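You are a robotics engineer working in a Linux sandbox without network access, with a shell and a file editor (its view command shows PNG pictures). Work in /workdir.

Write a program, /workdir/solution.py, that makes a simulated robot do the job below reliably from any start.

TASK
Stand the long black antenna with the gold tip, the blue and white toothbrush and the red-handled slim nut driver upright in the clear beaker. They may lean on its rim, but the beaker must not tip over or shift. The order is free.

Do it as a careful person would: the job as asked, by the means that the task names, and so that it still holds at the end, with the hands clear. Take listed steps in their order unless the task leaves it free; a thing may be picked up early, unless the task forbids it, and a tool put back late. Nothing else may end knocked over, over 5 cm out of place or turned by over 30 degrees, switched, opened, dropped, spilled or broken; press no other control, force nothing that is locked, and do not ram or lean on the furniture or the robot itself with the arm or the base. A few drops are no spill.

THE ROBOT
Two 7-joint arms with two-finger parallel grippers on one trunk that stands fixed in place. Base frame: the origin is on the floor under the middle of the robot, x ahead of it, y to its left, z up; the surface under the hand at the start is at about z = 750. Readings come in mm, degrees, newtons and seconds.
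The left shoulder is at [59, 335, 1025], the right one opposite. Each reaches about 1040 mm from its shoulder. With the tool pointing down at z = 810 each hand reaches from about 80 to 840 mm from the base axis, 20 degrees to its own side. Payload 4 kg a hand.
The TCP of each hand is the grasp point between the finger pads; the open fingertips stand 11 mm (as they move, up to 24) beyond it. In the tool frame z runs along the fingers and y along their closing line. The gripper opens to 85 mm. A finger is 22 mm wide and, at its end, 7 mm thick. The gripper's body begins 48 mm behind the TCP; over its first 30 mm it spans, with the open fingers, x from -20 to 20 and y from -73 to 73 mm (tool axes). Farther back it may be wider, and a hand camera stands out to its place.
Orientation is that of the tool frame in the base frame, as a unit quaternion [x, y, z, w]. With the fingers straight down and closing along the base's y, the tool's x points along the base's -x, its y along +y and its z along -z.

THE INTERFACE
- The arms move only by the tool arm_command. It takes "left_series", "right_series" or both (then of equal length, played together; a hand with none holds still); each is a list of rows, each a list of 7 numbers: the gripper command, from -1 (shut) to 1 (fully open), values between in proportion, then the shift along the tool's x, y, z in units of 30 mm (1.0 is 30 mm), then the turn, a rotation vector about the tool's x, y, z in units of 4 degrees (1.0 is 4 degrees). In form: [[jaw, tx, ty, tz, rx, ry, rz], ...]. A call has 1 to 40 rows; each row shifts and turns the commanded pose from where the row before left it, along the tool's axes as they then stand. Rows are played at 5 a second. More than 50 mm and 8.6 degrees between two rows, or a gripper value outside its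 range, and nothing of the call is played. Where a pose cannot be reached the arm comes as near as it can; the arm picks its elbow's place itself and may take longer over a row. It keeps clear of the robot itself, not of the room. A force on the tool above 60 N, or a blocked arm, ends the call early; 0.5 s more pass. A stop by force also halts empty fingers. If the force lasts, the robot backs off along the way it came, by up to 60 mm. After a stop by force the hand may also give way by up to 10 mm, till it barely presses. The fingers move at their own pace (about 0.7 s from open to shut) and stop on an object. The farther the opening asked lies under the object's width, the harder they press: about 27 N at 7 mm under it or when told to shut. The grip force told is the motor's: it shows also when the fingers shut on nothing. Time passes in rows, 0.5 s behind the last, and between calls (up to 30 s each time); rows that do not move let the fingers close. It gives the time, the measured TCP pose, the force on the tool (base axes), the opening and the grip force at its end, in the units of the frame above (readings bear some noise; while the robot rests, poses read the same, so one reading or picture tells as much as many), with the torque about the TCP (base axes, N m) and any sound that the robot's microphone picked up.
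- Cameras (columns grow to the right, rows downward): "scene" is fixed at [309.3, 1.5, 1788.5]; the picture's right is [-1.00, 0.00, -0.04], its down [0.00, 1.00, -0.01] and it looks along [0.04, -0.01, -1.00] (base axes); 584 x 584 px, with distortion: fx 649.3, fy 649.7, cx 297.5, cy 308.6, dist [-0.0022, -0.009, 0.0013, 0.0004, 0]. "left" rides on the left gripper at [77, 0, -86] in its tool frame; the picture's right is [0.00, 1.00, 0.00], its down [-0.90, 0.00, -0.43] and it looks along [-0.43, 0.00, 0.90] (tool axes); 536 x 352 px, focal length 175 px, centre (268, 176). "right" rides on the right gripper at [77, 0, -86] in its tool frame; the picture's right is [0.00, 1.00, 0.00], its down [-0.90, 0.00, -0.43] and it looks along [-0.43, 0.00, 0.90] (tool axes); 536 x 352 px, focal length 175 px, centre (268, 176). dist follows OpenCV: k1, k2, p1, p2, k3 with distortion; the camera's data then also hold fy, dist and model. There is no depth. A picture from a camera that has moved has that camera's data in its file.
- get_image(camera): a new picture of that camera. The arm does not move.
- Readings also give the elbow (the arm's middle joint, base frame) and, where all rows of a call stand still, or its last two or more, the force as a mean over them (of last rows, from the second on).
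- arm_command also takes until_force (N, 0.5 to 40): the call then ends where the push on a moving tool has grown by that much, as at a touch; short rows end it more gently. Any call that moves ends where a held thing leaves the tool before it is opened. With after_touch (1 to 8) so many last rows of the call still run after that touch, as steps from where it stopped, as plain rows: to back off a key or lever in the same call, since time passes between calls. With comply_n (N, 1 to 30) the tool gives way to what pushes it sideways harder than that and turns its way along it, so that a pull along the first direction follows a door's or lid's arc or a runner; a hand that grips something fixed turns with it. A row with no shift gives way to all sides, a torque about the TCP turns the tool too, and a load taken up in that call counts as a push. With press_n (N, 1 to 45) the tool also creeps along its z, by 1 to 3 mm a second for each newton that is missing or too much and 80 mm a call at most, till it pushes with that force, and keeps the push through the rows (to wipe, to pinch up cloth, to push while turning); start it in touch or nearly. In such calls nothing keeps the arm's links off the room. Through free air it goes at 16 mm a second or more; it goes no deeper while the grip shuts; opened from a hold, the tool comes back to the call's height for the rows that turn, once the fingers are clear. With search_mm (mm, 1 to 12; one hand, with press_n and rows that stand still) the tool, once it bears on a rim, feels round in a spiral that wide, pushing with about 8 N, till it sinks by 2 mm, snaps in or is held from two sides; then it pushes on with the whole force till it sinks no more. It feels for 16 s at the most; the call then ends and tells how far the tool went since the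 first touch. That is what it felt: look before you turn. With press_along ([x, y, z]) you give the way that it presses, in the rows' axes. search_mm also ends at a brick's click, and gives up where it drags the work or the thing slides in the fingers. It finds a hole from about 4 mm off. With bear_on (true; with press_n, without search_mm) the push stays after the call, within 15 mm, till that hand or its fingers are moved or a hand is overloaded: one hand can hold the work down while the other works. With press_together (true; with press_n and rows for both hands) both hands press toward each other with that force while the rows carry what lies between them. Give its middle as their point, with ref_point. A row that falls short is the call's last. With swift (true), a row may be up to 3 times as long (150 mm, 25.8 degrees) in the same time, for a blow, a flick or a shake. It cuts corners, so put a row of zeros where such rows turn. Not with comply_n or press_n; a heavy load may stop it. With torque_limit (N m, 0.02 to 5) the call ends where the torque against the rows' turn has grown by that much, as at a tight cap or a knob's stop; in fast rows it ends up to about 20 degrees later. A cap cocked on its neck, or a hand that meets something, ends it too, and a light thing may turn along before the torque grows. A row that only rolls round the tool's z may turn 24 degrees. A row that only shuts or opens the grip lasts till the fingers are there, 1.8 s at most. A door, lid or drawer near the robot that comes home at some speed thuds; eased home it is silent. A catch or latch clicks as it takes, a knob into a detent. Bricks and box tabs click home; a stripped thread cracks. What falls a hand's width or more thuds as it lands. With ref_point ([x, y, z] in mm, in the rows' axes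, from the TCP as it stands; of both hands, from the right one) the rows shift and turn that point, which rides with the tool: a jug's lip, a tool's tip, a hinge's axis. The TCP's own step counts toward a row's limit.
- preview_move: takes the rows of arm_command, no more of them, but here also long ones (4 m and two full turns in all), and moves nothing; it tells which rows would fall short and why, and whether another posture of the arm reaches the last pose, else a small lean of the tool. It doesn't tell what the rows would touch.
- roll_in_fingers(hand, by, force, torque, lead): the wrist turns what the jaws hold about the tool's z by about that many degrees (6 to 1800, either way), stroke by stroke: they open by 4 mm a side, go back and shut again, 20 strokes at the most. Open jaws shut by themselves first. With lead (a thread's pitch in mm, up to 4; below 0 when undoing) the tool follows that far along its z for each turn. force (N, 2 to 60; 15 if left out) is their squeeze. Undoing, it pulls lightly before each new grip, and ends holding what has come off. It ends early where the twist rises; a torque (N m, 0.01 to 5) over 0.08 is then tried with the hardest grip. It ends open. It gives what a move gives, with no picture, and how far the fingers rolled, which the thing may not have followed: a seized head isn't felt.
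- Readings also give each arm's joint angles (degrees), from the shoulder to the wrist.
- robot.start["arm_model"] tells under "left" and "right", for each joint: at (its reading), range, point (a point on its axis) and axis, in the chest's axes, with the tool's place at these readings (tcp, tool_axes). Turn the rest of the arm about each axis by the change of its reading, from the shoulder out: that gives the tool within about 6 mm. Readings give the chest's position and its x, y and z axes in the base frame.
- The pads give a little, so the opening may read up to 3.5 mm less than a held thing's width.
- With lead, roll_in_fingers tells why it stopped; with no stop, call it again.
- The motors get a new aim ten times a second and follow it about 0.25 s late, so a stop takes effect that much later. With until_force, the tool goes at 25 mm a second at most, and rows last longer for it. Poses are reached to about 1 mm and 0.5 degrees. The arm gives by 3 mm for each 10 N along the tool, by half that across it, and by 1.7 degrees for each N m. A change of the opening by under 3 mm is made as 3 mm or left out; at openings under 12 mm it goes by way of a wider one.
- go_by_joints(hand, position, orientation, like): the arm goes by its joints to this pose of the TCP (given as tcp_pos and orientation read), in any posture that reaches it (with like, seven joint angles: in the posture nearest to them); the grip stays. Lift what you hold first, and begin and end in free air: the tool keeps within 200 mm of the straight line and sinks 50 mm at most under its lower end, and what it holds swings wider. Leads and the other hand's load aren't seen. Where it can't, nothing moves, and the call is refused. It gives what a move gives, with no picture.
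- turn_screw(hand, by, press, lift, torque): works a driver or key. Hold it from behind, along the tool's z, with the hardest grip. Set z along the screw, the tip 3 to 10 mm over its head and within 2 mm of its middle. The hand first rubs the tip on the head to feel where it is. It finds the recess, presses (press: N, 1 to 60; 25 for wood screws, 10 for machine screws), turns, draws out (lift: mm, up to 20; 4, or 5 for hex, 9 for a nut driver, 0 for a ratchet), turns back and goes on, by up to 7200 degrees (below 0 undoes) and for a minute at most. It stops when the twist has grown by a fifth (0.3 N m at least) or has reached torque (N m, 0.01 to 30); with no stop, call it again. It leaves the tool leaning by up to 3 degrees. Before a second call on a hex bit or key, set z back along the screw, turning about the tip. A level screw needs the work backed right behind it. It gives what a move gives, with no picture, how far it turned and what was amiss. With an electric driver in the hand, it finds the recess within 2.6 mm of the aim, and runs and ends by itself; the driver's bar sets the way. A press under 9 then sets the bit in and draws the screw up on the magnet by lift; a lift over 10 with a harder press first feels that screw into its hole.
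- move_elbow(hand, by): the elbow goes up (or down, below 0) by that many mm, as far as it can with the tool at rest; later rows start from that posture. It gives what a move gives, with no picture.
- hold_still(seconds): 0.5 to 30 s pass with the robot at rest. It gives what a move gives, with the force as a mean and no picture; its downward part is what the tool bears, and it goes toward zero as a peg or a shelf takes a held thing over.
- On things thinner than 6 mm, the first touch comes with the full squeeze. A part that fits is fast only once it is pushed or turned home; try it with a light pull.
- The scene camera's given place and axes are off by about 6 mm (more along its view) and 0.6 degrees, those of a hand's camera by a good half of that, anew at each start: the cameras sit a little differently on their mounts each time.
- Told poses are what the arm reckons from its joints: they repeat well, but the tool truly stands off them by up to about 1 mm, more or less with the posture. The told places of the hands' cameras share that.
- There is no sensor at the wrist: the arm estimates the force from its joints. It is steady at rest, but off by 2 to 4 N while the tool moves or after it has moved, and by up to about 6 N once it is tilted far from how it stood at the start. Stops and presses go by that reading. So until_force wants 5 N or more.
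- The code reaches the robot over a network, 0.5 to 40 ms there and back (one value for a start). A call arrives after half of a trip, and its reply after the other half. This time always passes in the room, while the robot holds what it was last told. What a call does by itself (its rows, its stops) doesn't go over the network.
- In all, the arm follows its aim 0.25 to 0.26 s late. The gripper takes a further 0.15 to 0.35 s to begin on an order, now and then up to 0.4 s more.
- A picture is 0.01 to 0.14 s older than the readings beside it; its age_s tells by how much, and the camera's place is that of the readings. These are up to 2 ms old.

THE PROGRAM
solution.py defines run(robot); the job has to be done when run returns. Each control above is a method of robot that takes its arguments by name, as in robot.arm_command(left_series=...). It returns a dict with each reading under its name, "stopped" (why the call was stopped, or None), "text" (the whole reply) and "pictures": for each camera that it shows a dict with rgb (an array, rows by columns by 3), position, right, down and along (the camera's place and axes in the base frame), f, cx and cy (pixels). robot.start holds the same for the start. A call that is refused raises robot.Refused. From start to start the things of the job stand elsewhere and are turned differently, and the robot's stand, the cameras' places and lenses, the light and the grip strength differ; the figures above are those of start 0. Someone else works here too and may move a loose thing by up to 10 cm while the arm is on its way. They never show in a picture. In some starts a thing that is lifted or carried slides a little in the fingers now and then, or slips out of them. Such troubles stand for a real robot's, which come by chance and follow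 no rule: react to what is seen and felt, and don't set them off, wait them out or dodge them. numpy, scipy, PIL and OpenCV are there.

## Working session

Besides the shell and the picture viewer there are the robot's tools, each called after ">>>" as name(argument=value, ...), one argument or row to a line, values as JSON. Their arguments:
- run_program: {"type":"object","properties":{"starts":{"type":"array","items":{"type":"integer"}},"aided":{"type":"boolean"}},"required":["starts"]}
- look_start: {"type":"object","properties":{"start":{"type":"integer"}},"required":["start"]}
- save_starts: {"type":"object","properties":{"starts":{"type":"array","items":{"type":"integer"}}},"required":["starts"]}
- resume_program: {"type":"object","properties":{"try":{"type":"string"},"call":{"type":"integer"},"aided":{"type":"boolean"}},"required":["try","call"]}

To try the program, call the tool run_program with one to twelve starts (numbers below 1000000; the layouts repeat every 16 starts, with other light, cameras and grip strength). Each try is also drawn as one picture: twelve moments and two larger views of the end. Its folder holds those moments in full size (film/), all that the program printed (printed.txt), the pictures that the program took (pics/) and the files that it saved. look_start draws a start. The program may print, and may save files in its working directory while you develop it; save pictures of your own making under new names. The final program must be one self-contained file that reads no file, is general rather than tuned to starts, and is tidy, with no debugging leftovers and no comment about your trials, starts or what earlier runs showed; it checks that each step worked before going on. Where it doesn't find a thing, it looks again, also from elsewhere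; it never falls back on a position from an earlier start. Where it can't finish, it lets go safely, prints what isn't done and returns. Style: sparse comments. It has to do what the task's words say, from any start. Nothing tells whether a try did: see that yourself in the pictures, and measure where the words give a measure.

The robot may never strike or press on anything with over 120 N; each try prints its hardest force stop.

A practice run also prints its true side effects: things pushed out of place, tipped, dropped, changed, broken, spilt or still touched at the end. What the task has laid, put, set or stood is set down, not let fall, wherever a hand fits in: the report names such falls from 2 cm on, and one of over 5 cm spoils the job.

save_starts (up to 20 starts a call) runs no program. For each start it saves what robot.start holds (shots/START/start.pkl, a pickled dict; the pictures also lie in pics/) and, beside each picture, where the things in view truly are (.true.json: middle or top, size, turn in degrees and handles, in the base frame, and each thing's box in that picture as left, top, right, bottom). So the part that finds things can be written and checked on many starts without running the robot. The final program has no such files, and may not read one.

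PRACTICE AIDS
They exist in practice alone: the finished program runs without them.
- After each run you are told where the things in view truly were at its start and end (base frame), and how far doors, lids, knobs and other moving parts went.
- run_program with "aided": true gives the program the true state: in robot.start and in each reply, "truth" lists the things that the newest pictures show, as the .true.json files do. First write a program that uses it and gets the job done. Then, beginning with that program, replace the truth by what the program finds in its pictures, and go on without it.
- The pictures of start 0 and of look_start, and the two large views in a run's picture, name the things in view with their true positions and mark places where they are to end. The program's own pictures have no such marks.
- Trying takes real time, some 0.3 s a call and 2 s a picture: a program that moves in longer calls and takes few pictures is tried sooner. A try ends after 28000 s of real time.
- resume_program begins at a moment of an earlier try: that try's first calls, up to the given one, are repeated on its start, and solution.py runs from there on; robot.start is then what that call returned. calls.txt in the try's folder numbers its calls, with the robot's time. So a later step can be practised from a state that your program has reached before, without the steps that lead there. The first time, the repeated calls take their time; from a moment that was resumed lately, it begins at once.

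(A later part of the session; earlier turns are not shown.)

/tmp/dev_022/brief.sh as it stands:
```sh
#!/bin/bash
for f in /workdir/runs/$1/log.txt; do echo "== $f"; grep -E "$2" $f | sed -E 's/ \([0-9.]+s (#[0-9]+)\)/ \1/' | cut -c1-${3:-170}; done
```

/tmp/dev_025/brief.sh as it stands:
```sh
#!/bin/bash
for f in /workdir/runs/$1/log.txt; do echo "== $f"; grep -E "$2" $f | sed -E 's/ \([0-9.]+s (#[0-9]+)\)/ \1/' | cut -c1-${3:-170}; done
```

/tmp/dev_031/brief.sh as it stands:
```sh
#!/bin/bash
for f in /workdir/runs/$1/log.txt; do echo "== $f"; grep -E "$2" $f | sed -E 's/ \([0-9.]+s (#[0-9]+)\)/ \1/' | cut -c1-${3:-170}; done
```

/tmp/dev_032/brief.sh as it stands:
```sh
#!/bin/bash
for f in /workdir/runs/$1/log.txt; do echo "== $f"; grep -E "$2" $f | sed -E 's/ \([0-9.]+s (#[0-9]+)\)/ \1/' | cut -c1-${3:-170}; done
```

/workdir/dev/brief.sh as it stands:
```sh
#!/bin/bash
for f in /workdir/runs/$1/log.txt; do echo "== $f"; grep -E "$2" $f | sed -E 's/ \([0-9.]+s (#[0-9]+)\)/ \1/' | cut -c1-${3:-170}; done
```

>>> run_program(
  starts=[346,339,344,351,352,353,354,355,356,357],
)

```text
start 346: the program ran to its end; ended at 500 s after 221 calls; force stops 0; side effects: none; picture: runs/035_start346/film.png
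truly, at the start (base frame, mm): toothbrush middle [529.0, 109.0, 758.0], turned 83.0 degrees; beaker middle [421.0, -62.0, 785.0], turned 50.0 degrees; nut driver middle [396.0, 260.0, 759.0], turned -95.0 degrees; long antenna middle [306.0, 175.0, 755.0], turned -84.0 degrees; dish cloth middle [399.0, 520.0, 751.0], its own corners [[534.0, 681.0, 751.0], [240.0, 654.0, 752.0], [262.0, 361.0, 751.0], [560.0, 383.0, 752.0]], 100% lying open
truly, at the end (base frame, mm): toothbrush middle [454.0, -54.0, 842.0], turned 10.0 degrees; beaker middle [421.0, -62.0, 785.0], turned 50.0 degrees; nut driver middle [412.0, -49.0, 831.0], turned -171.0 degrees; long antenna middle [388.0, -92.0, 855.0], turned 55.0 degrees; cleaning dish middle [340.0, -530.0, 763.0], turned 180.0 degrees; pliers middle [372.0, -680.0, 758.0], turned -100.0 degrees; dish cloth middle [399.0, 520.0, 751.0], its own corners [[534.0, 681.0, 751.0], [240.0, 654.0, 752.0], [262.0, 361.0, 751.0], [560.0, 383.0, 752.0]], 100% lying open; sponge middle [340.0, -380.0, 766.0]
truly, parts that move: third head strap link turns from -60 (shut) to 60 (open) degrees: -0 at the start, -0 to -0 on the way, -0 at the end; second head strap link turns from -60 (shut) to 60 (open) degrees: -0 at the start, -0 to -0 on the way, -0 at the end; fourth head strap link turns from -60 (shut) to 60 (open) degrees: -0 at the start, -0 to -0 on the way, -0 at the end; first head strap link turns from -60 (shut) to 60 (open) degrees: -0 at the start, -0 to -0 on the way, -0 at the end; front right bare motor turns from 0 (shut) to 360 (open) degrees: -0 at the start, -0 to -0 on the way, -0 at the end; fifth head strap link turns from -60 (shut) to 60 (open) degrees: -0 at the start, -0 to -0 on the way, -0 at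 the end; sixth head strap link turns from -60 (shut) to 60 (open) degrees: -0 at the start, -0 to -0 on the way, -0 at the end; seventh head strap link turns from -60 (shut) to 60 (open) degrees: -0 at the start, -0 to -0 on the way, -0 at the end
All three stand in the beaker.

start 339: the program ran to its end; ended at 558 s after 246 calls; force stops 0; side effects: none; picture: runs/035_start339/film.png
truly, at the start (base frame, mm): toothbrush middle [609.0, -67.0, 758.0], turned 129.0 degrees; beaker middle [513.0, -434.0, 785.0], turned -4.0 degrees; nut driver middle [259.0, 21.0, 759.0], turned -83.0 degrees; long antenna middle [373.0, -132.0, 755.0], turned -22.0 degrees; sponge middle [340.0, -380.0, 766.0]; cleaning dish middle [340.0, -530.0, 763.0], turned 180.0 degrees; front right bare motor middle [612.0, -284.0, 771.0], turned to -0.0 degrees (shut 0.0, open 360.0); third head strap link middle [670.0, -90.0, 762.0], turned to -0.0 degrees (shut -60.0, open 60.0); front left bare motor middle [663.0, -442.0, 771.0], turned to 0.0 degrees (shut 0.0, open 360.0); fourth head strap link middle [691.0, -64.0, 762.0], turned to -0.0 degrees (shut -60.0, open 60.0)
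truly, at the end (base frame, mm): toothbrush middle [528.0, -430.0, 828.0], turned -49.0 degrees; beaker middle [513.0, -435.0, 785.0], turned -4.0 degrees; nut driver middle [522.0, -446.0, 831.0], turned 37.0 degrees; long antenna middle [543.0, -399.0, 854.0], turned -123.0 degrees; cleaning dish middle [340.0, -530.0, 763.0], turned 180.0 degrees; pliers middle [372.0, -680.0, 758.0], turned -100.0 degrees; dish cloth middle [399.0, 520.0, 751.0], its own corners [[534.0, 681.0, 751.0], [240.0, 654.0, 752.0], [262.0, 361.0, 751.0], [560.0, 383.0, 752.0]], 100% lying open; sponge middle [340.0, -380.0, 766.0]
truly, parts that move: front right bare motor turns from 0 (shut) to 360 (open) degrees: -0 at the start, -0 to -0 on the way, -0 at the end; third head strap link turns from -60 (shut) to 60 (open) degrees: -0 at the start, -0 to -0 on the way, -0 at the end; front left bare motor turns from 0 (shut) to 360 (open) degrees: 0 at the start, 0 to 0 on the way, 0 at the end; fourth head strap link turns from -60 (shut) to 60 (open) degrees: -0 at the start, -0 to -0 on the way, -0 at the end; rear right bare motor turns from 0 (shut) to 360 (open) degrees: -0 at the start, -0 to -0 on the way, -0 at the end; rear left bare motor turns from 0 (shut) to 360 (open) degrees: 0 at the start, 0 to 0 on the way, 0 at the end; second head strap link turns from -60 (shut) to 60 (open) degrees: -0 at the start, -0 to -0 on the way, -0 at the end; first head strap link turns from -60 (shut) to 60 (open) degrees: -0 at the start, -0 to -0 on the way, -0 at the end
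Setback: the toothbrush is not in the fingers
Setback: the toothbrush is not in the fingers
All three stand in the beaker.

start 344: the program ran to its end; ended at 644 s after 284 calls; force stops 0; side effects: none; picture: runs/035_start344/film.png
truly, at the start (base frame, mm): toothbrush middle [515.0, -112.0, 758.0], turned 158.0 degrees; beaker middle [665.0, -174.0, 785.0], turned 80.0 degrees; nut driver middle [660.0, 100.0, 759.0], turned 61.0 degrees; long antenna middle [719.0, 336.0, 755.0], turned -84.0 degrees; front right bare motor middle [662.0, -334.0, 771.0], turned to -0.0 degrees (shut 0.0, open 360.0); third head strap link middle [720.0, -140.0, 762.0], turned to -0.0 degrees (shut -60.0, open 60.0); second head strap link middle [733.0, -169.0, 762.0], turned to -0.0 degrees (shut -60.0, open 60.0); fourth head strap link middle [741.0, -114.0, 762.0], turned to -0.0 degrees (shut -60.0, open 60.0); first head strap link middle [759.0, -184.0, 762.0], turned to -0.0 degrees (shut -60.0, open 60.0); spiral cable wrap middle [758.0, -152.0, 756.0], turned 112.0 degrees; sponge middle [390.0, -430.0, 766.0]; dish cloth middle [449.0, 470.0, 751.0], its own corners [[584.0, 631.0, 751.0], [290.0, 604.0, 752.0], [312.0, 311.0, 751.0], [610.0, 333.0, 752.0]], 100% lying open; fifth head strap link middle [776.0, -107.0, 762.0], turned to -0.0 degrees (shut -60.0, open 60.0); rear right bare motor middle [804.0, -288.0, 771.0], turned to -0.0 degrees (shut 0.0, open 360.0); sixth head strap link middle [808.0, -112.0, 762.0], turned to -0.0 degrees (shut -60.0, open 60.0); bare quadcopter middle [765.0, -388.0, 780.0], turned -162.0 degrees
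truly, at the end (base frame, mm): toothbrush middle [628.0, -173.0, 838.0], turned -176.0 degrees; beaker middle [665.0, -174.0, 785.0], turned 80.0 degrees; nut driver middle [669.0, -187.0, 831.0], turned -100.0 degrees; long antenna middle [695.0, -138.0, 854.0], turned -126.0 degrees; cleaning dish middle [390.0, -580.0, 763.0], turned 180.0 degrees; sponge middle [390.0, -430.0, 766.0]; pliers middle [422.0, -730.0, 758.0], turned -100.0 degrees; dish cloth middle [449.0, 470.0, 751.0], its own corners [[584.0, 631.0, 751.0], [290.0, 604.0, 752.0], [312.0, 311.0, 751.0], [610.0, 333.0, 752.0]], 100% lying open
truly, parts that move: front right bare motor turns from 0 (shut) to 360 (open) degrees: -0 at the start, -0 to -0 on the way, -0 at the end; third head strap link turns from -60 (shut) to 60 (open) degrees: -0 at the start, -0 to -0 on the way, -0 at the end; second head strap link turns from -60 (shut) to 60 (open) degrees: -0 at the start, -0 to -0 on the way, -0 at the end; fourth head strap link turns from -60 (shut) to 60 (open) degrees: -0 at the start, -0 to -0 on the way, -0 at the end; first head strap link turns from -60 (shut) to 60 (open) degrees: -0 at the start, -0 to -0 on the way, -0 at the end; fifth head strap link turns from -60 (shut) to 60 (open) degrees: -0 at the start, -0 to -0 on the way, -0 at the end; rear right bare motor turns from 0 (shut) to 360 (open) degrees: -0 at the start, -0 to -0 on the way, -0 at the end; sixth head strap link turns from -60 (shut) to 60 (open) degrees: -0 at the start, -0 to -0 on the way, -0 at the end
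All three stand in the beaker.

start 351: the program ran to its end; ended at 839 s after 370 calls; force stops 0; side effects: none; picture: runs/035_start351/film.png
truly, at the start (base frame, mm): toothbrush middle [486.0, -168.0, 758.0], turned -106.0 degrees; beaker middle [308.0, -47.0, 785.0], turned 121.0 degrees; nut driver middle [368.0, 93.0, 759.0], turned -94.0 degrees; long antenna middle [586.0, 119.0, 755.0], turned -117.0 degrees; third head strap link middle [670.0, 110.0, 762.0], turned to -0.0 degrees (shut -60.0, open 60.0); fourth head strap link middle [691.0, 136.0, 762.0], turned to -0.0 degrees (shut -60.0, open 60.0); second head strap link middle [683.0, 81.0, 762.0], turned to -0.0 degrees (shut -60.0, open 60.0); fifth head strap link middle [726.0, 143.0, 762.0], turned to -0.0 degrees (shut -60.0, open 60.0); sponge middle [340.0, -180.0, 766.0]; spiral cable wrap middle [708.0, 98.0, 756.0], turned 112.0 degrees; first head strap link middle [709.0, 66.0, 762.0], turned to -0.0 degrees (shut -60.0, open 60.0); sixth head strap link middle [758.0, 138.0, 762.0], turned to -0.0 degrees (shut -60.0, open 60.0); front right bare motor middle [612.0, -84.0, 771.0], turned to -0.0 degrees (shut 0.0, open 360.0); seventh head strap link middle [788.0, 148.0, 761.0], turned to -0.0 degrees (shut -60.0, open 60.0); cleaning dish middle [340.0, -330.0, 763.0], turned 180.0 degrees; front left bare motor middle [663.0, -242.0, 771.0], turned to 0.0 degrees (shut 0.0, open 360.0)
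truly, at the end (base frame, mm): toothbrush middle [282.0, -23.0, 844.0], turned 118.0 degrees; beaker middle [294.0, -52.0, 785.0], turned 134.0 degrees; nut driver middle [294.0, -66.0, 831.0], turned -153.0 degrees; long antenna middle [304.0, -93.0, 854.0], turned 93.0 degrees; alcohol bottle middle [440.0, -700.0, 824.0], turned 150.0 degrees; pliers middle [372.0, -480.0, 758.0], turned -100.0 degrees; dish cloth middle [399.0, 720.0, 751.0], its own corners [[534.0, 881.0, 751.0], [240.0, 854.0, 752.0], [262.0, 561.0, 751.0], [560.0, 583.0, 752.0]], 100% lying open; cleaning dish middle [340.0, -330.0, 763.0], turned 180.0 degrees; third right small parts cabinet drawer middle [354.0, -955.0, 852.0], slid to 0.0 (shut 0.0, open 125.0)
truly, parts that move: third head strap link turns from -60 (shut) to 60 (open) degrees: -0 at the start, -0 to -0 on the way, -0 at the end; fourth head strap link turns from -60 (shut) to 60 (open) degrees: -0 at the start, -0 to -0 on the way, -0 at the end; second head strap link turns from -60 (shut) to 60 (open) degrees: -0 at the start, -0 to -0 on the way, -0 at the end; fifth head strap link turns from -60 (shut) to 60 (open) degrees: -0 at the start, -0 to -0 on the way, -0 at the end; first head strap link turns from -60 (shut) to 60 (open) degrees: -0 at the start, -0 to -0 on the way, -0 at the end; sixth head strap link turns from -60 (shut) to 60 (open) degrees: -0 at the start, -0 to -0 on the way, -0 at the end; front right bare motor turns from 0 (shut) to 360 (open) degrees: -0 at the start, -0 to -0 on the way, -0 at the end; seventh head strap link turns from -60 (shut) to 60 (open) degrees: -0 at the start, -0 to -0 on the way, -0 at the end
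Setback: the toothbrush is not in the fingers
Setback: the toothbrush is not in the fingers
All three stand in the beaker.

start 352: the program ran to its end; ended at 506 s after 217 calls; force stops 0; side effects: none; picture: runs/035_start352/film.png
truly, at the start (base frame, mm): toothbrush middle [336.0, 83.0, 758.0], turned -79.0 degrees; beaker middle [333.0, -63.0, 785.0], turned 81.0 degrees; nut driver middle [517.0, -124.0, 759.0], turned -83.0 degrees; long antenna middle [619.0, 91.0, 755.0], turned 97.0 degrees; front right bare motor middle [612.0, -284.0, 771.0], turned to -0.0 degrees (shut 0.0, open 360.0); sponge middle [340.0, -380.0, 766.0]; third head strap link middle [670.0, -90.0, 762.0], turned to -0.0 degrees (shut -60.0, open 60.0); second head strap link middle [683.0, -119.0, 762.0], turned to -0.0 degrees (shut -60.0, open 60.0); first head strap link middle [709.0, -134.0, 762.0], turned to -0.0 degrees (shut -60.0, open 60.0); fourth head strap link middle [691.0, -64.0, 762.0], turned to -0.0 degrees (shut -60.0, open 60.0); spiral cable wrap middle [708.0, -102.0, 756.0], turned 112.0 degrees; bare quadcopter middle [715.0, -338.0, 780.0], turned -162.0 degrees
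truly, at the end (base frame, mm): toothbrush middle [327.0, -27.0, 842.0], turned 101.0 degrees; beaker middle [333.0, -63.0, 785.0], turned 81.0 degrees; nut driver middle [328.0, -76.0, 831.0], turned -57.0 degrees; long antenna middle [377.0, -82.0, 854.0], turned 138.0 degrees; cleaning dish middle [340.0, -530.0, 763.0], turned 180.0 degrees; pliers middle [372.0, -680.0, 758.0], turned -100.0 degrees; dish cloth middle [399.0, 520.0, 751.0], its own corners [[534.0, 681.0, 751.0], [240.0, 654.0, 752.0], [262.0, 361.0, 751.0], [560.0, 383.0, 752.0]], 100% lying open; sponge middle [340.0, -380.0, 766.0]
truly, parts that move: front right bare motor turns from 0 (shut) to 360 (open) degrees: -0 at the start, -0 to -0 on the way, -0 at the end; third head strap link turns from -60 (shut) to 60 (open) degrees: -0 at the start, -0 to -0 on the way, -0 at the end; second head strap link turns from -60 (shut) to 60 (open) degrees: -0 at the start, -0 to -0 on the way, -0 at the end; first head strap link turns from -60 (shut) to 60 (open) degrees: -0 at the start, -0 to -0 on the way, -0 at the end; fourth head strap link turns from -60 (shut) to 60 (open) degrees: -0 at the start, -0 to -0 on the way, -0 at the end; fifth head strap link turns from -60 (shut) to 60 (open) degrees: -0 at the start, -0 to -0 on the way, -0 at the end; sixth head strap link turns from -60 (shut) to 60 (open) degrees: -0 at the start, -0 to -0 on the way, -0 at the end; rear right bare motor turns from 0 (shut) to 360 (open) degrees: -0 at the start, -0 to -0 on the way, -0 at the end
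All three stand in the beaker.

start 353: the program ran to its end; ended at 712 s after 313 calls; force stops 0; side effects: none; picture: runs/035_start353/film.png
truly, at the start (base frame, mm): toothbrush middle [503.0, -220.0, 758.0], turned -121.0 degrees; beaker middle [413.0, -16.0, 785.0], turned 115.0 degrees; nut driver middle [673.0, 69.0, 759.0], turned 97.0 degrees; long antenna middle [471.0, 284.0, 755.0], turned 9.0 degrees; front right bare motor middle [612.0, -284.0, 771.0], turned to -0.0 degrees (shut 0.0, open 360.0); third head strap link middle [670.0, -90.0, 762.0], turned to -0.0 degrees (shut -60.0, open 60.0); second head strap link middle [683.0, -119.0, 762.0], turned to -0.0 degrees (shut -60.0, open 60.0); fourth head strap link middle [691.0, -64.0, 762.0], turned to -0.0 degrees (shut -60.0, open 60.0); first head strap link middle [709.0, -134.0, 762.0], turned to -0.0 degrees (shut -60.0, open 60.0); spiral cable wrap middle [708.0, -102.0, 756.0], turned 112.0 degrees; sponge middle [340.0, -380.0, 766.0]; fifth head strap link middle [726.0, -57.0, 762.0], turned to -0.0 degrees (shut -60.0, open 60.0); dish cloth middle [399.0, 520.0, 751.0], its own corners [[534.0, 681.0, 751.0], [240.0, 654.0, 752.0], [262.0, 361.0, 751.0], [560.0, 383.0, 752.0]], 100% lying open; sixth head strap link middle [758.0, -62.0, 762.0], turned to -0.0 degrees (shut -60.0, open 60.0); rear right bare motor middle [754.0, -238.0, 771.0], turned to -0.0 degrees (shut 0.0, open 360.0)
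truly, at the end (base frame, mm): toothbrush middle [409.0, 19.0, 829.0], turned 105.0 degrees; beaker middle [413.0, -16.0, 785.0], turned 115.0 degrees; nut driver middle [405.0, -28.0, 831.0], turned -77.0 degrees; long antenna middle [456.0, -9.0, 856.0], turned -154.0 degrees; cleaning dish middle [340.0, -530.0, 763.0], turned 180.0 degrees; pliers middle [372.0, -680.0, 758.0], turned -100.0 degrees; dish cloth middle [399.0, 520.0, 751.0], its own corners [[534.0, 681.0, 751.0], [240.0, 654.0, 752.0], [262.0, 361.0, 751.0], [560.0, 383.0, 752.0]], 100% lying open; sponge middle [340.0, -380.0, 766.0]
truly, parts that move: front right bare motor turns from 0 (shut) to 360 (open) degrees: -0 at the start, -0 to -0 on the way, -0 at the end; third head strap link turns from -60 (shut) to 60 (open) degrees: -0 at the start, -0 to -0 on the way, -0 at the end; second head strap link turns from -60 (shut) to 60 (open) degrees: -0 at the start, -0 to -0 on the way, -0 at the end; fourth head strap link turns from -60 (shut) to 60 (open) degrees: -0 at the start, -0 to -0 on the way, -0 at the end; first head strap link turns from -60 (shut) to 60 (open) degrees: -0 at the start, -0 to -0 on the way, -0 at the end; fifth head strap link turns from -60 (shut) to 60 (open) degrees: -0 at the start, -0 to -0 on the way, -0 at the end; sixth head strap link turns from -60 (shut) to 60 (open) degrees: -0 at the start, -0 to -0 on the way, -0 at the end; rear right bare motor turns from 0 (shut) to 360 (open) degrees: -0 at the start, -0 to -0 on the way, -0 at the end
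Setback: the nut driver is not in the fingers
Setback: no free way for the right arm
All three stand in the beaker.

start 354: the program ran to its end; ended at 508 s after 220 calls; force stops 0; side effects: none; picture: runs/035_start354/film.png
truly, at the start (base frame, mm): toothbrush middle [402.0, 83.0, 758.0], turned 76.0 degrees; beaker middle [429.0, -93.0, 785.0], turned 153.0 degrees; nut driver middle [592.0, 25.0, 759.0], turned 64.0 degrees; long antenna middle [454.0, 268.0, 755.0], turned -161.0 degrees; dish cloth middle [399.0, 520.0, 751.0], its own corners [[534.0, 681.0, 751.0], [240.0, 654.0, 752.0], [262.0, 361.0, 751.0], [560.0, 383.0, 752.0]], 100% lying open; front right bare motor middle [612.0, -284.0, 771.0], turned to -0.0 degrees (shut 0.0, open 360.0); sponge middle [340.0, -380.0, 766.0]; third head strap link middle [670.0, -90.0, 762.0], turned to -0.0 degrees (shut -60.0, open 60.0); second head strap link middle [683.0, -119.0, 762.0], turned to -0.0 degrees (shut -60.0, open 60.0); fourth head strap link middle [691.0, -64.0, 762.0], turned to -0.0 degrees (shut -60.0, open 60.0); first head strap link middle [709.0, -134.0, 762.0], turned to -0.0 degrees (shut -60.0, open 60.0)
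truly, at the end (base frame, mm): toothbrush middle [398.0, -73.0, 840.0], turned 150.0 degrees; beaker middle [429.0, -93.0, 785.0], turned 153.0 degrees; nut driver middle [434.0, -107.0, 831.0], turned -26.0 degrees; long antenna middle [474.0, -87.0, 854.0], turned -167.0 degrees; cleaning dish middle [340.0, -530.0, 763.0], turned 180.0 degrees; pliers middle [372.0, -680.0, 758.0], turned -100.0 degrees; dish cloth middle [399.0, 520.0, 751.0], its own corners [[534.0, 681.0, 751.0], [240.0, 654.0, 752.0], [262.0, 361.0, 751.0], [560.0, 383.0, 752.0]], 100% lying open; sponge middle [340.0, -380.0, 766.0]
truly, parts that move: front right bare motor turns from 0 (shut) to 360 (open) degrees: -0 at the start, -0 to -0 on the way, -0 at the end; third head strap link turns from -60 (shut) to 60 (open) degrees: -0 at the start, -0 to -0 on the way, -0 at the end; second head strap link turns from -60 (shut) to 60 (open) degrees: -0 at the start, -0 to -0 on the way, -0 at the end; fourth head strap link turns from -60 (shut) to 60 (open) degrees: -0 at the start, -0 to -0 on the way, -0 at the end; first head strap link turns from -60 (shut) to 60 (open) degrees: -0 at the start, -0 to -0 on the way, -0 at the end; fifth head strap link turns from -60 (shut) to 60 (open) degrees: -0 at the start, -0 to -0 on the way, -0 at the end; sixth head strap link turns from -60 (shut) to 60 (open) degrees: -0 at the start, -0 to -0 on the way, -0 at the end; rear right bare motor turns from 0 (shut) to 360 (open) degrees: -0 at the start, -0 to -0 on the way, -0 at the end
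All three stand in the beaker.

start 355: the program ran to its end; ended at 754 s after 335 calls; force stops 0; side effects: none; picture: runs/035_start355/film.png
truly, at the start (base frame, mm): toothbrush middle [609.0, -67.0, 758.0], turned 129.0 degrees; beaker middle [513.0, -434.0, 785.0], turned -4.0 degrees; nut driver middle [259.0, 21.0, 759.0], turned -83.0 degrees; long antenna middle [373.0, -132.0, 755.0], turned -22.0 degrees; front left bare motor middle [663.0, -442.0, 771.0], turned to 0.0 degrees (shut 0.0, open 360.0); front right bare motor middle [612.0, -284.0, 771.0], turned to -0.0 degrees (shut 0.0, open 360.0); sponge middle [340.0, -380.0, 766.0]; bare quadcopter middle [715.0, -338.0, 780.0], turned -162.0 degrees; cleaning dish middle [340.0, -530.0, 763.0], turned 180.0 degrees; rear left bare motor middle [806.0, -396.0, 771.0], turned to 0.0 degrees (shut 0.0, open 360.0); anticlockwise spare propeller middle [700.0, -676.0, 758.0], turned -90.0 degrees; pliers middle [372.0, -680.0, 758.0], turned -100.0 degrees; rear right bare motor middle [754.0, -238.0, 771.0], turned to -0.0 degrees (shut 0.0, open 360.0); third head strap link middle [670.0, -90.0, 762.0], turned to -0.0 degrees (shut -60.0, open 60.0)
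truly, at the end (base frame, mm): toothbrush middle [477.0, -429.0, 842.0], turned 176.0 degrees; beaker middle [513.0, -434.0, 785.0], turned -4.0 degrees; nut driver middle [521.0, -445.0, 831.0], turned 12.0 degrees; long antenna middle [552.0, -417.0, 856.0], turned -129.0 degrees; cleaning dish middle [340.0, -530.0, 763.0], turned 180.0 degrees; pliers middle [372.0, -680.0, 758.0], turned -100.0 degrees; dish cloth middle [399.0, 520.0, 751.0], its own corners [[534.0, 681.0, 751.0], [240.0, 654.0, 752.0], [262.0, 361.0, 751.0], [560.0, 383.0, 752.0]], 100% lying open; sponge middle [340.0, -380.0, 766.0]
truly, parts that move: front left bare motor turns from 0 (shut) to 360 (open) degrees: 0 at the start, 0 to 0 on the way, 0 at the end; front right bare motor turns from 0 (shut) to 360 (open) degrees: -0 at the start, -0 to -0 on the way, -0 at the end; rear left bare motor turns from 0 (shut) to 360 (open) degrees: 0 at the start, 0 to 0 on the way, 0 at the end; rear right bare motor turns from 0 (shut) to 360 (open) degrees: -0 at the start, -0 to -0 on the way, -0 at the end; third head strap link turns from -60 (shut) to 60 (open) degrees: -0 at the start, -0 to -0 on the way, -0 at the end; first head strap link turns from -60 (shut) to 60 (open) degrees: -0 at the start, -0 to -0 on the way, -0 at the end; second head strap link turns from -60 (shut) to 60 (open) degrees: -0 at the start, -0 to -0 on the way, -0 at the end; fourth head strap link turns from -60 (shut) to 60 (open) degrees: -0 at the start, -0 to -0 on the way, -0 at the end
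Setback: the toothbrush is not in the fingers
All three stand in the beaker.

start 356: the program ran to its end; ended at 883 s after 396 calls; force stops 0; side effects: none; picture: runs/035_start356/film.png
truly, at the start (base frame, mm): toothbrush middle [606.0, -10.0, 758.0], turned -21.0 degrees; beaker middle [602.0, -115.0, 785.0], turned 134.0 degrees; nut driver middle [478.0, 239.0, 759.0], turned -109.0 degrees; long antenna middle [324.0, 289.0, 755.0], turned -166.0 degrees; third head strap link middle [670.0, -90.0, 762.0], turned to -0.0 degrees (shut -60.0, open 60.0); fourth head strap link middle [691.0, -64.0, 762.0], turned to -0.0 degrees (shut -60.0, open 60.0); second head strap link middle [683.0, -119.0, 762.0], turned to -0.0 degrees (shut -60.0, open 60.0); front right bare motor middle [612.0, -284.0, 771.0], turned to -0.0 degrees (shut 0.0, open 360.0)
truly, at the end (base frame, mm): toothbrush middle [631.0, -131.0, 843.0], turned -26.0 degrees; beaker middle [602.0, -115.0, 785.0], turned 134.0 degrees; nut driver middle [596.0, -101.0, 831.0], turned 172.0 degrees; long antenna middle [560.0, -131.0, 855.0], turned 43.0 degrees; cleaning dish middle [340.0, -530.0, 763.0], turned 180.0 degrees; pliers middle [372.0, -680.0, 758.0], turned -100.0 degrees; dish cloth middle [399.0, 520.0, 751.0], its own corners [[534.0, 681.0, 751.0], [240.0, 654.0, 752.0], [262.0, 361.0, 751.0], [560.0, 383.0, 752.0]], 100% lying open; sponge middle [340.0, -380.0, 766.0]
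truly, parts that move: third head strap link turns from -60 (shut) to 60 (open) degrees: -0 at the start, -0 to -0 on the way, -0 at the end; fourth head strap link turns from -60 (shut) to 60 (open) degrees: -0 at the start, -0 to -0 on the way, -0 at the end; second head strap link turns from -60 (shut) to 60 (open) degrees: -0 at the start, -0 to -0 on the way, -0 at the end; front right bare motor turns from 0 (shut) to 360 (open) degrees: -0 at the start, -0 to -0 on the way, -0 at the end; first head strap link turns from -60 (shut) to 60 (open) degrees: -0 at the start, -0 to -0 on the way, -0 at the end; fifth head strap link turns from -60 (shut) to 60 (open) degrees: -0 at the start, -0 to -0 on the way, -0 at the end; sixth head strap link turns from -60 (shut) to 60 (open) degrees: -0 at the start, -0 to -0 on the way, -0 at the end; seventh head strap link turns from -60 (shut) to 60 (open) degrees: -0 at the start, -0 to -0 on the way, -0 at the end
Setback: the nut driver is not in the fingers
Setback: the toothbrush is not in the fingers
All three stand in the beaker.

start 357: the program ran to its end; ended at 504 s after 217 calls; force stops 0; side effects: none; picture: runs/035_start357/film.png
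truly, at the start (base frame, mm): toothbrush middle [591.0, 10.0, 758.0], turned -35.0 degrees; beaker middle [334.0, -245.0, 785.0], turned -29.0 degrees; nut driver middle [384.0, 29.0, 759.0], turned -45.0 degrees; long antenna middle [467.0, 199.0, 755.0], turned -16.0 degrees; front right bare motor middle [612.0, -284.0, 771.0], turned to -0.0 degrees (shut 0.0, open 360.0); third head strap link middle [670.0, -90.0, 762.0], turned to -0.0 degrees (shut -60.0, open 60.0); sponge middle [340.0, -380.0, 766.0]; second head strap link middle [683.0, -119.0, 762.0], turned to -0.0 degrees (shut -60.0, open 60.0); fourth head strap link middle [691.0, -64.0, 762.0], turned to -0.0 degrees (shut -60.0, open 60.0); first head strap link middle [709.0, -134.0, 762.0], turned to -0.0 degrees (shut -60.0, open 60.0); spiral cable wrap middle [708.0, -102.0, 756.0], turned 112.0 degrees; fifth head strap link middle [726.0, -57.0, 762.0], turned to -0.0 degrees (shut -60.0, open 60.0)
truly, at the end (base frame, mm): toothbrush middle [310.0, -220.0, 841.0], turned 138.0 degrees; beaker middle [334.0, -245.0, 785.0], turned -29.0 degrees; nut driver middle [335.0, -260.0, 831.0], turned -30.0 degrees; long antenna middle [377.0, -258.0, 854.0], turned 157.0 degrees; cleaning dish middle [340.0, -530.0, 763.0], turned 180.0 degrees; pliers middle [372.0, -680.0, 758.0], turned -100.0 degrees; dish cloth middle [399.0, 520.0, 751.0], its own corners [[534.0, 681.0, 751.0], [240.0, 654.0, 752.0], [262.0, 361.0, 751.0], [560.0, 383.0, 752.0]], 100% lying open; sponge middle [340.0, -380.0, 766.0]; lid middle [440.0, -900.0, 893.0], turned 150.0 degrees; alcohol bottle middle [440.0, -900.0, 824.0], turned 150.0 degrees
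truly, parts that move: front right bare motor turns from 0 (shut) to 360 (open) degrees: -0 at the start, -0 to -0 on the way, -0 at the end; third head strap link turns from -60 (shut) to 60 (open) degrees: -0 at the start, -0 to -0 on the way, -0 at the end; second head strap link turns from -60 (shut) to 60 (open) degrees: -0 at the start, -0 to -0 on the way, -0 at the end; fourth head strap link turns from -60 (shut) to 60 (open) degrees: -0 at the start, -0 to -0 on the way, -0 at the end; first head strap link turns from -60 (shut) to 60 (open) degrees: -0 at the start, -0 to -0 on the way, -0 at the end; fifth head strap link turns from -60 (shut) to 60 (open) degrees: -0 at the start, -0 to -0 on the way, -0 at the end; front left bare motor turns from 0 (shut) to 360 (open) degrees: 0 at the start, 0 to 0 on the way, 0 at the end; rear right bare motor turns from 0 (shut) to 360 (open) degrees: -0 at the start, -0 to -0 on the way, -0 at the end
All three stand in the beaker.
```

```bash
cd /workdir; dev/brief.sh '035_start351' "PRINT|STOP|BARRED|REFUSED|pick |plan |SLIP|resting|laying|has_moved|wide=True|Trace|any_grasp|way_clear|check_beaker beaker|find_beaker b|IN |check_hold False|lower|insertion near=True" 170 | tail -42;  dev/brief.sh '035_start339' "PRINT|STOP|BARRED|pick |plan |SLIP|resting|has_moved|wide=True|check_beaker beaker|IN |check_hold False|lower|presence tooth" 170 | tail -20
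```

```text
[ 223] check_beaker beaker [308.5 -47.1]  #100
[ 223] plan antenna (4.2, 'left', 115, 0, -1) #100
[ 255] pick antenna True w7.2 F31.1 z24.1 #111
[ 288] check_hold False beaker [308.5 -47.1] w7.2  #127
      IN nut driver foot[ -0.7 -12.    3.1] lean0.4@-129 mid[294.  -64.3 831.1]  lost=[] #147
[ 324] check_beaker beaker [295.1 -51.8]  #147
[ 358] fit_held antenna wide=True q0.67 0.03 ev8.8 d[-87.8 -13.8 -17.9] r[-96.  -29.7 -15. ] mid[359.1  -5.  872.8] foot[309.3 -13.8 783.1] lean30.3@10  #161
[ 390] insertion near=True 1.9 foot[14.1 -6.6  6.4] lean6.9@-25 #175
[ 410] lower True foot[13.5 -6.1  2.7] lean7.0@-26 want foot[14.1 -6.6  6.4] lean6.9@-25 F[-2.5, -4.1, -1.4] #183
      IN nut driver foot[  2.1 -15.7   3.4] lean3.5@124 mid[294.3 -63.7 831.3] 
      IN antenna foot[ 12.6 -10.    3.6] lean9.5@-85 mid[308.2 -80.3 854.9]  lost=[] #202
[ 455] check_beaker beaker [294.8 -51.9]  #202
[ 455] plan toothbrush (3.2, 'left', 125, 0, -1) #202
[ 488] pick toothbrush True w10.0 F31.8 z24.3 #213
[ 508] insertion near=True 2.6 foot[-1.6  2.7  6.8] lean15.2@120 #224
[ 513] check_hold False beaker [294.8 -51.9] w10.0  #226
[ 513] lower False foot[-8.7 12.6 91.2] lean7.6@117 want foot[-1.6  2.7  6.8] lean15.2@120 F[-1.1, -2.2, -1.9] #226
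[ 526]   STOP 231 go_by_joints stopped (left hand): the held thing left the tool; the commanded pose is no | None
[ 526] SLIP toothbrush mid [410. 378. 980.] axis [ 0.8 -0.5  0.4]
[ 526] PRINT Setback: the toothbrush is not in the fingers
      IN nut driver foot[  0.9 -13.7   3.1] lean0.9@153 mid[294.8 -65.  831.1] 
      IN antenna foot[14.2 -8.5  3.6] lean9.5@-89 mid[309.  -79.  854.9]  lost=['toothbrush'] #251
[ 567] check_beaker beaker [295.1 -51.9]  #251
[ 609] fit_resting toothbrush q0.59 flat0.54 ends[[470.0, 301.0, 757.0], [624.0, 190.0, 753.0]]  #268
[ 609] plan toothbrush (2.9, 'left', 125, 0, -1) #268
[ 627] pick toothbrush True w10.0 F31.6 z24.1 #279
[ 636]   STOP 283 go_by_joints stopped (left hand): the held thing left the tool; the commanded pose is no | None
[ 636] SLIP toothbrush mid [454. 176. 877.] axis [ 0.5 -0.9  0.3]
[ 636] PRINT Setback: the toothbrush is not in the fingers
      IN nut driver foot[ -2.2 -14.6   3.4] lean2.9@-41 mid[295.2 -69.3 831.3] 
      IN antenna foot[ 13.6 -10.5   3.6] lean10.3@-90 mid[307.6 -82.4 854.7]  lost=['toothbrush'] #308
[ 688] check_beaker beaker [294.5 -52. ]  #308
[ 726] fit_resting toothbrush q0.60 flat0.54 ends[[409.0, 207.0, 758.0], [486.0, 34.0, 760.0]]  #323
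[ 726] plan toothbrush (2.2, 'left', 108, 0, -1) #323
[ 746] pick toothbrush True w11.6 F31.8 z24.0 #333
[ 766] insertion near=True 1.2 foot[-1.6  2.7  6.8] lean15.2@120 #343
[ 785] lower True foot[-0.8  2.1  5.2] lean15.1@119 want foot[-1.6  2.7  6.8] lean15.2@120 F[-1.6, -0.5, 3.8] #350
      IN nut driver foot[  4.3 -14.3   3.4] lean3.5@-165 mid[293.8 -68.2 831.3] 
      IN antenna foot[15.2 -9.4  3.8] lean12.3@-97 mid[307.3 -82.4 854.7] 
      IN toothbrush foot[-4.8 -1.7  4. ] lean18.0@106 mid[281.1 -26.1 844.3]  lost=[] #367
[ 820] check_beaker beaker [294.1 -52.6]  #367
[ 839] PRINT All three stand in the beaker.
[ 367] pick toothbrush True w9.9 F28.0 z24.0 #161
[ 374]   STOP 164 go_by_joints stopped (left hand): the held thing left the tool; the commanded pose is no | None
[ 374] SLIP toothbrush mid [589. -40. 890.] axis [-0.5  0.9  0. ]
[ 374] PRINT Setback: the toothbrush is not in the fingers
[ 410] presence toothbrush False 0.12 q0.12 #183
      IN nut driver foot[  7.7 -11.3   3.2] lean1.4@30 mid[ 522.  -445.6  831.2] 
      IN antenna foot[ 9.4 11.7  3.6] lean9.7@53 mid[ 533.6 -408.4  854.8]  lost=['toothbrush'] #183
[ 410] check_beaker beaker [ 512.7 -435.2]  #183
[ 458] fit_resting toothbrush q0.51 flat0.43 ends[[628.0, -112.0, 758.0], [539.0, 56.0, 760.0]]  #201
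[ 458] plan toothbrush (4.3, 'right', 125, 0, -1) #201
[ 483] pick toothbrush True w10.3 F28.0 z25.1 #213
[ 502]   STOP 222 go_by_joints stopped (right hand): the held thing left the tool; the commanded pose is n | None
[ 502] SLIP toothbrush mid [ 458. -311.  943.] axis [ 0.  -0.1  1. ]
[ 502] PRINT Setback: the toothbrush is not in the fingers
[ 534] presence toothbrush True 0.37 q0.14 #240
      IN nut driver foot[ 11.8 -10.5   3.3] lean2.6@-121 mid[ 522.6 -448.8  831.2] 
      IN antenna foot[10.8 11.2  3.6] lean9.2@61 mid[ 532.6 -408.6  855. ] 
      IN toothbrush foot[-17.5  -6.6   4.4] lean26.4@72 mid[ 508.1 -401.8  839.5]  lost=[] #240
[ 534] check_beaker beaker [ 512.5 -435.4]  #240
[ 558] PRINT All three stand in the beaker.
```

```bash
cd /workdir && ls dev && wc -l dev/p*_*.py && ls runs | tail -15
```

```text
brief.sh
ed.py
exp2.py
exp3.py
exp4.py
exp5.py
exp6.py
exp7.py
explore1.py
geo.py
lib.py
mounts.pkl
old_job_v1.txt
p1_kin.py
p2_models.py
p3_vision.py
p4_motion.py
p5_plan.py
p6_job.py
show.py
z_log.py
  226 dev/p1_kin.py
  123 dev/p2_models.py
  398 dev/p3_vision.py
  223 dev/p4_motion.py
  348 dev/p5_plan.py
  485 dev/p6_job.py
 1803 total
032_start348
032_start349
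032_start350
033_start344
034_start344
035_start339
035_start344
035_start346
035_start351
035_start352
035_start353
035_start354
035_start355
035_start356
035_start357
```

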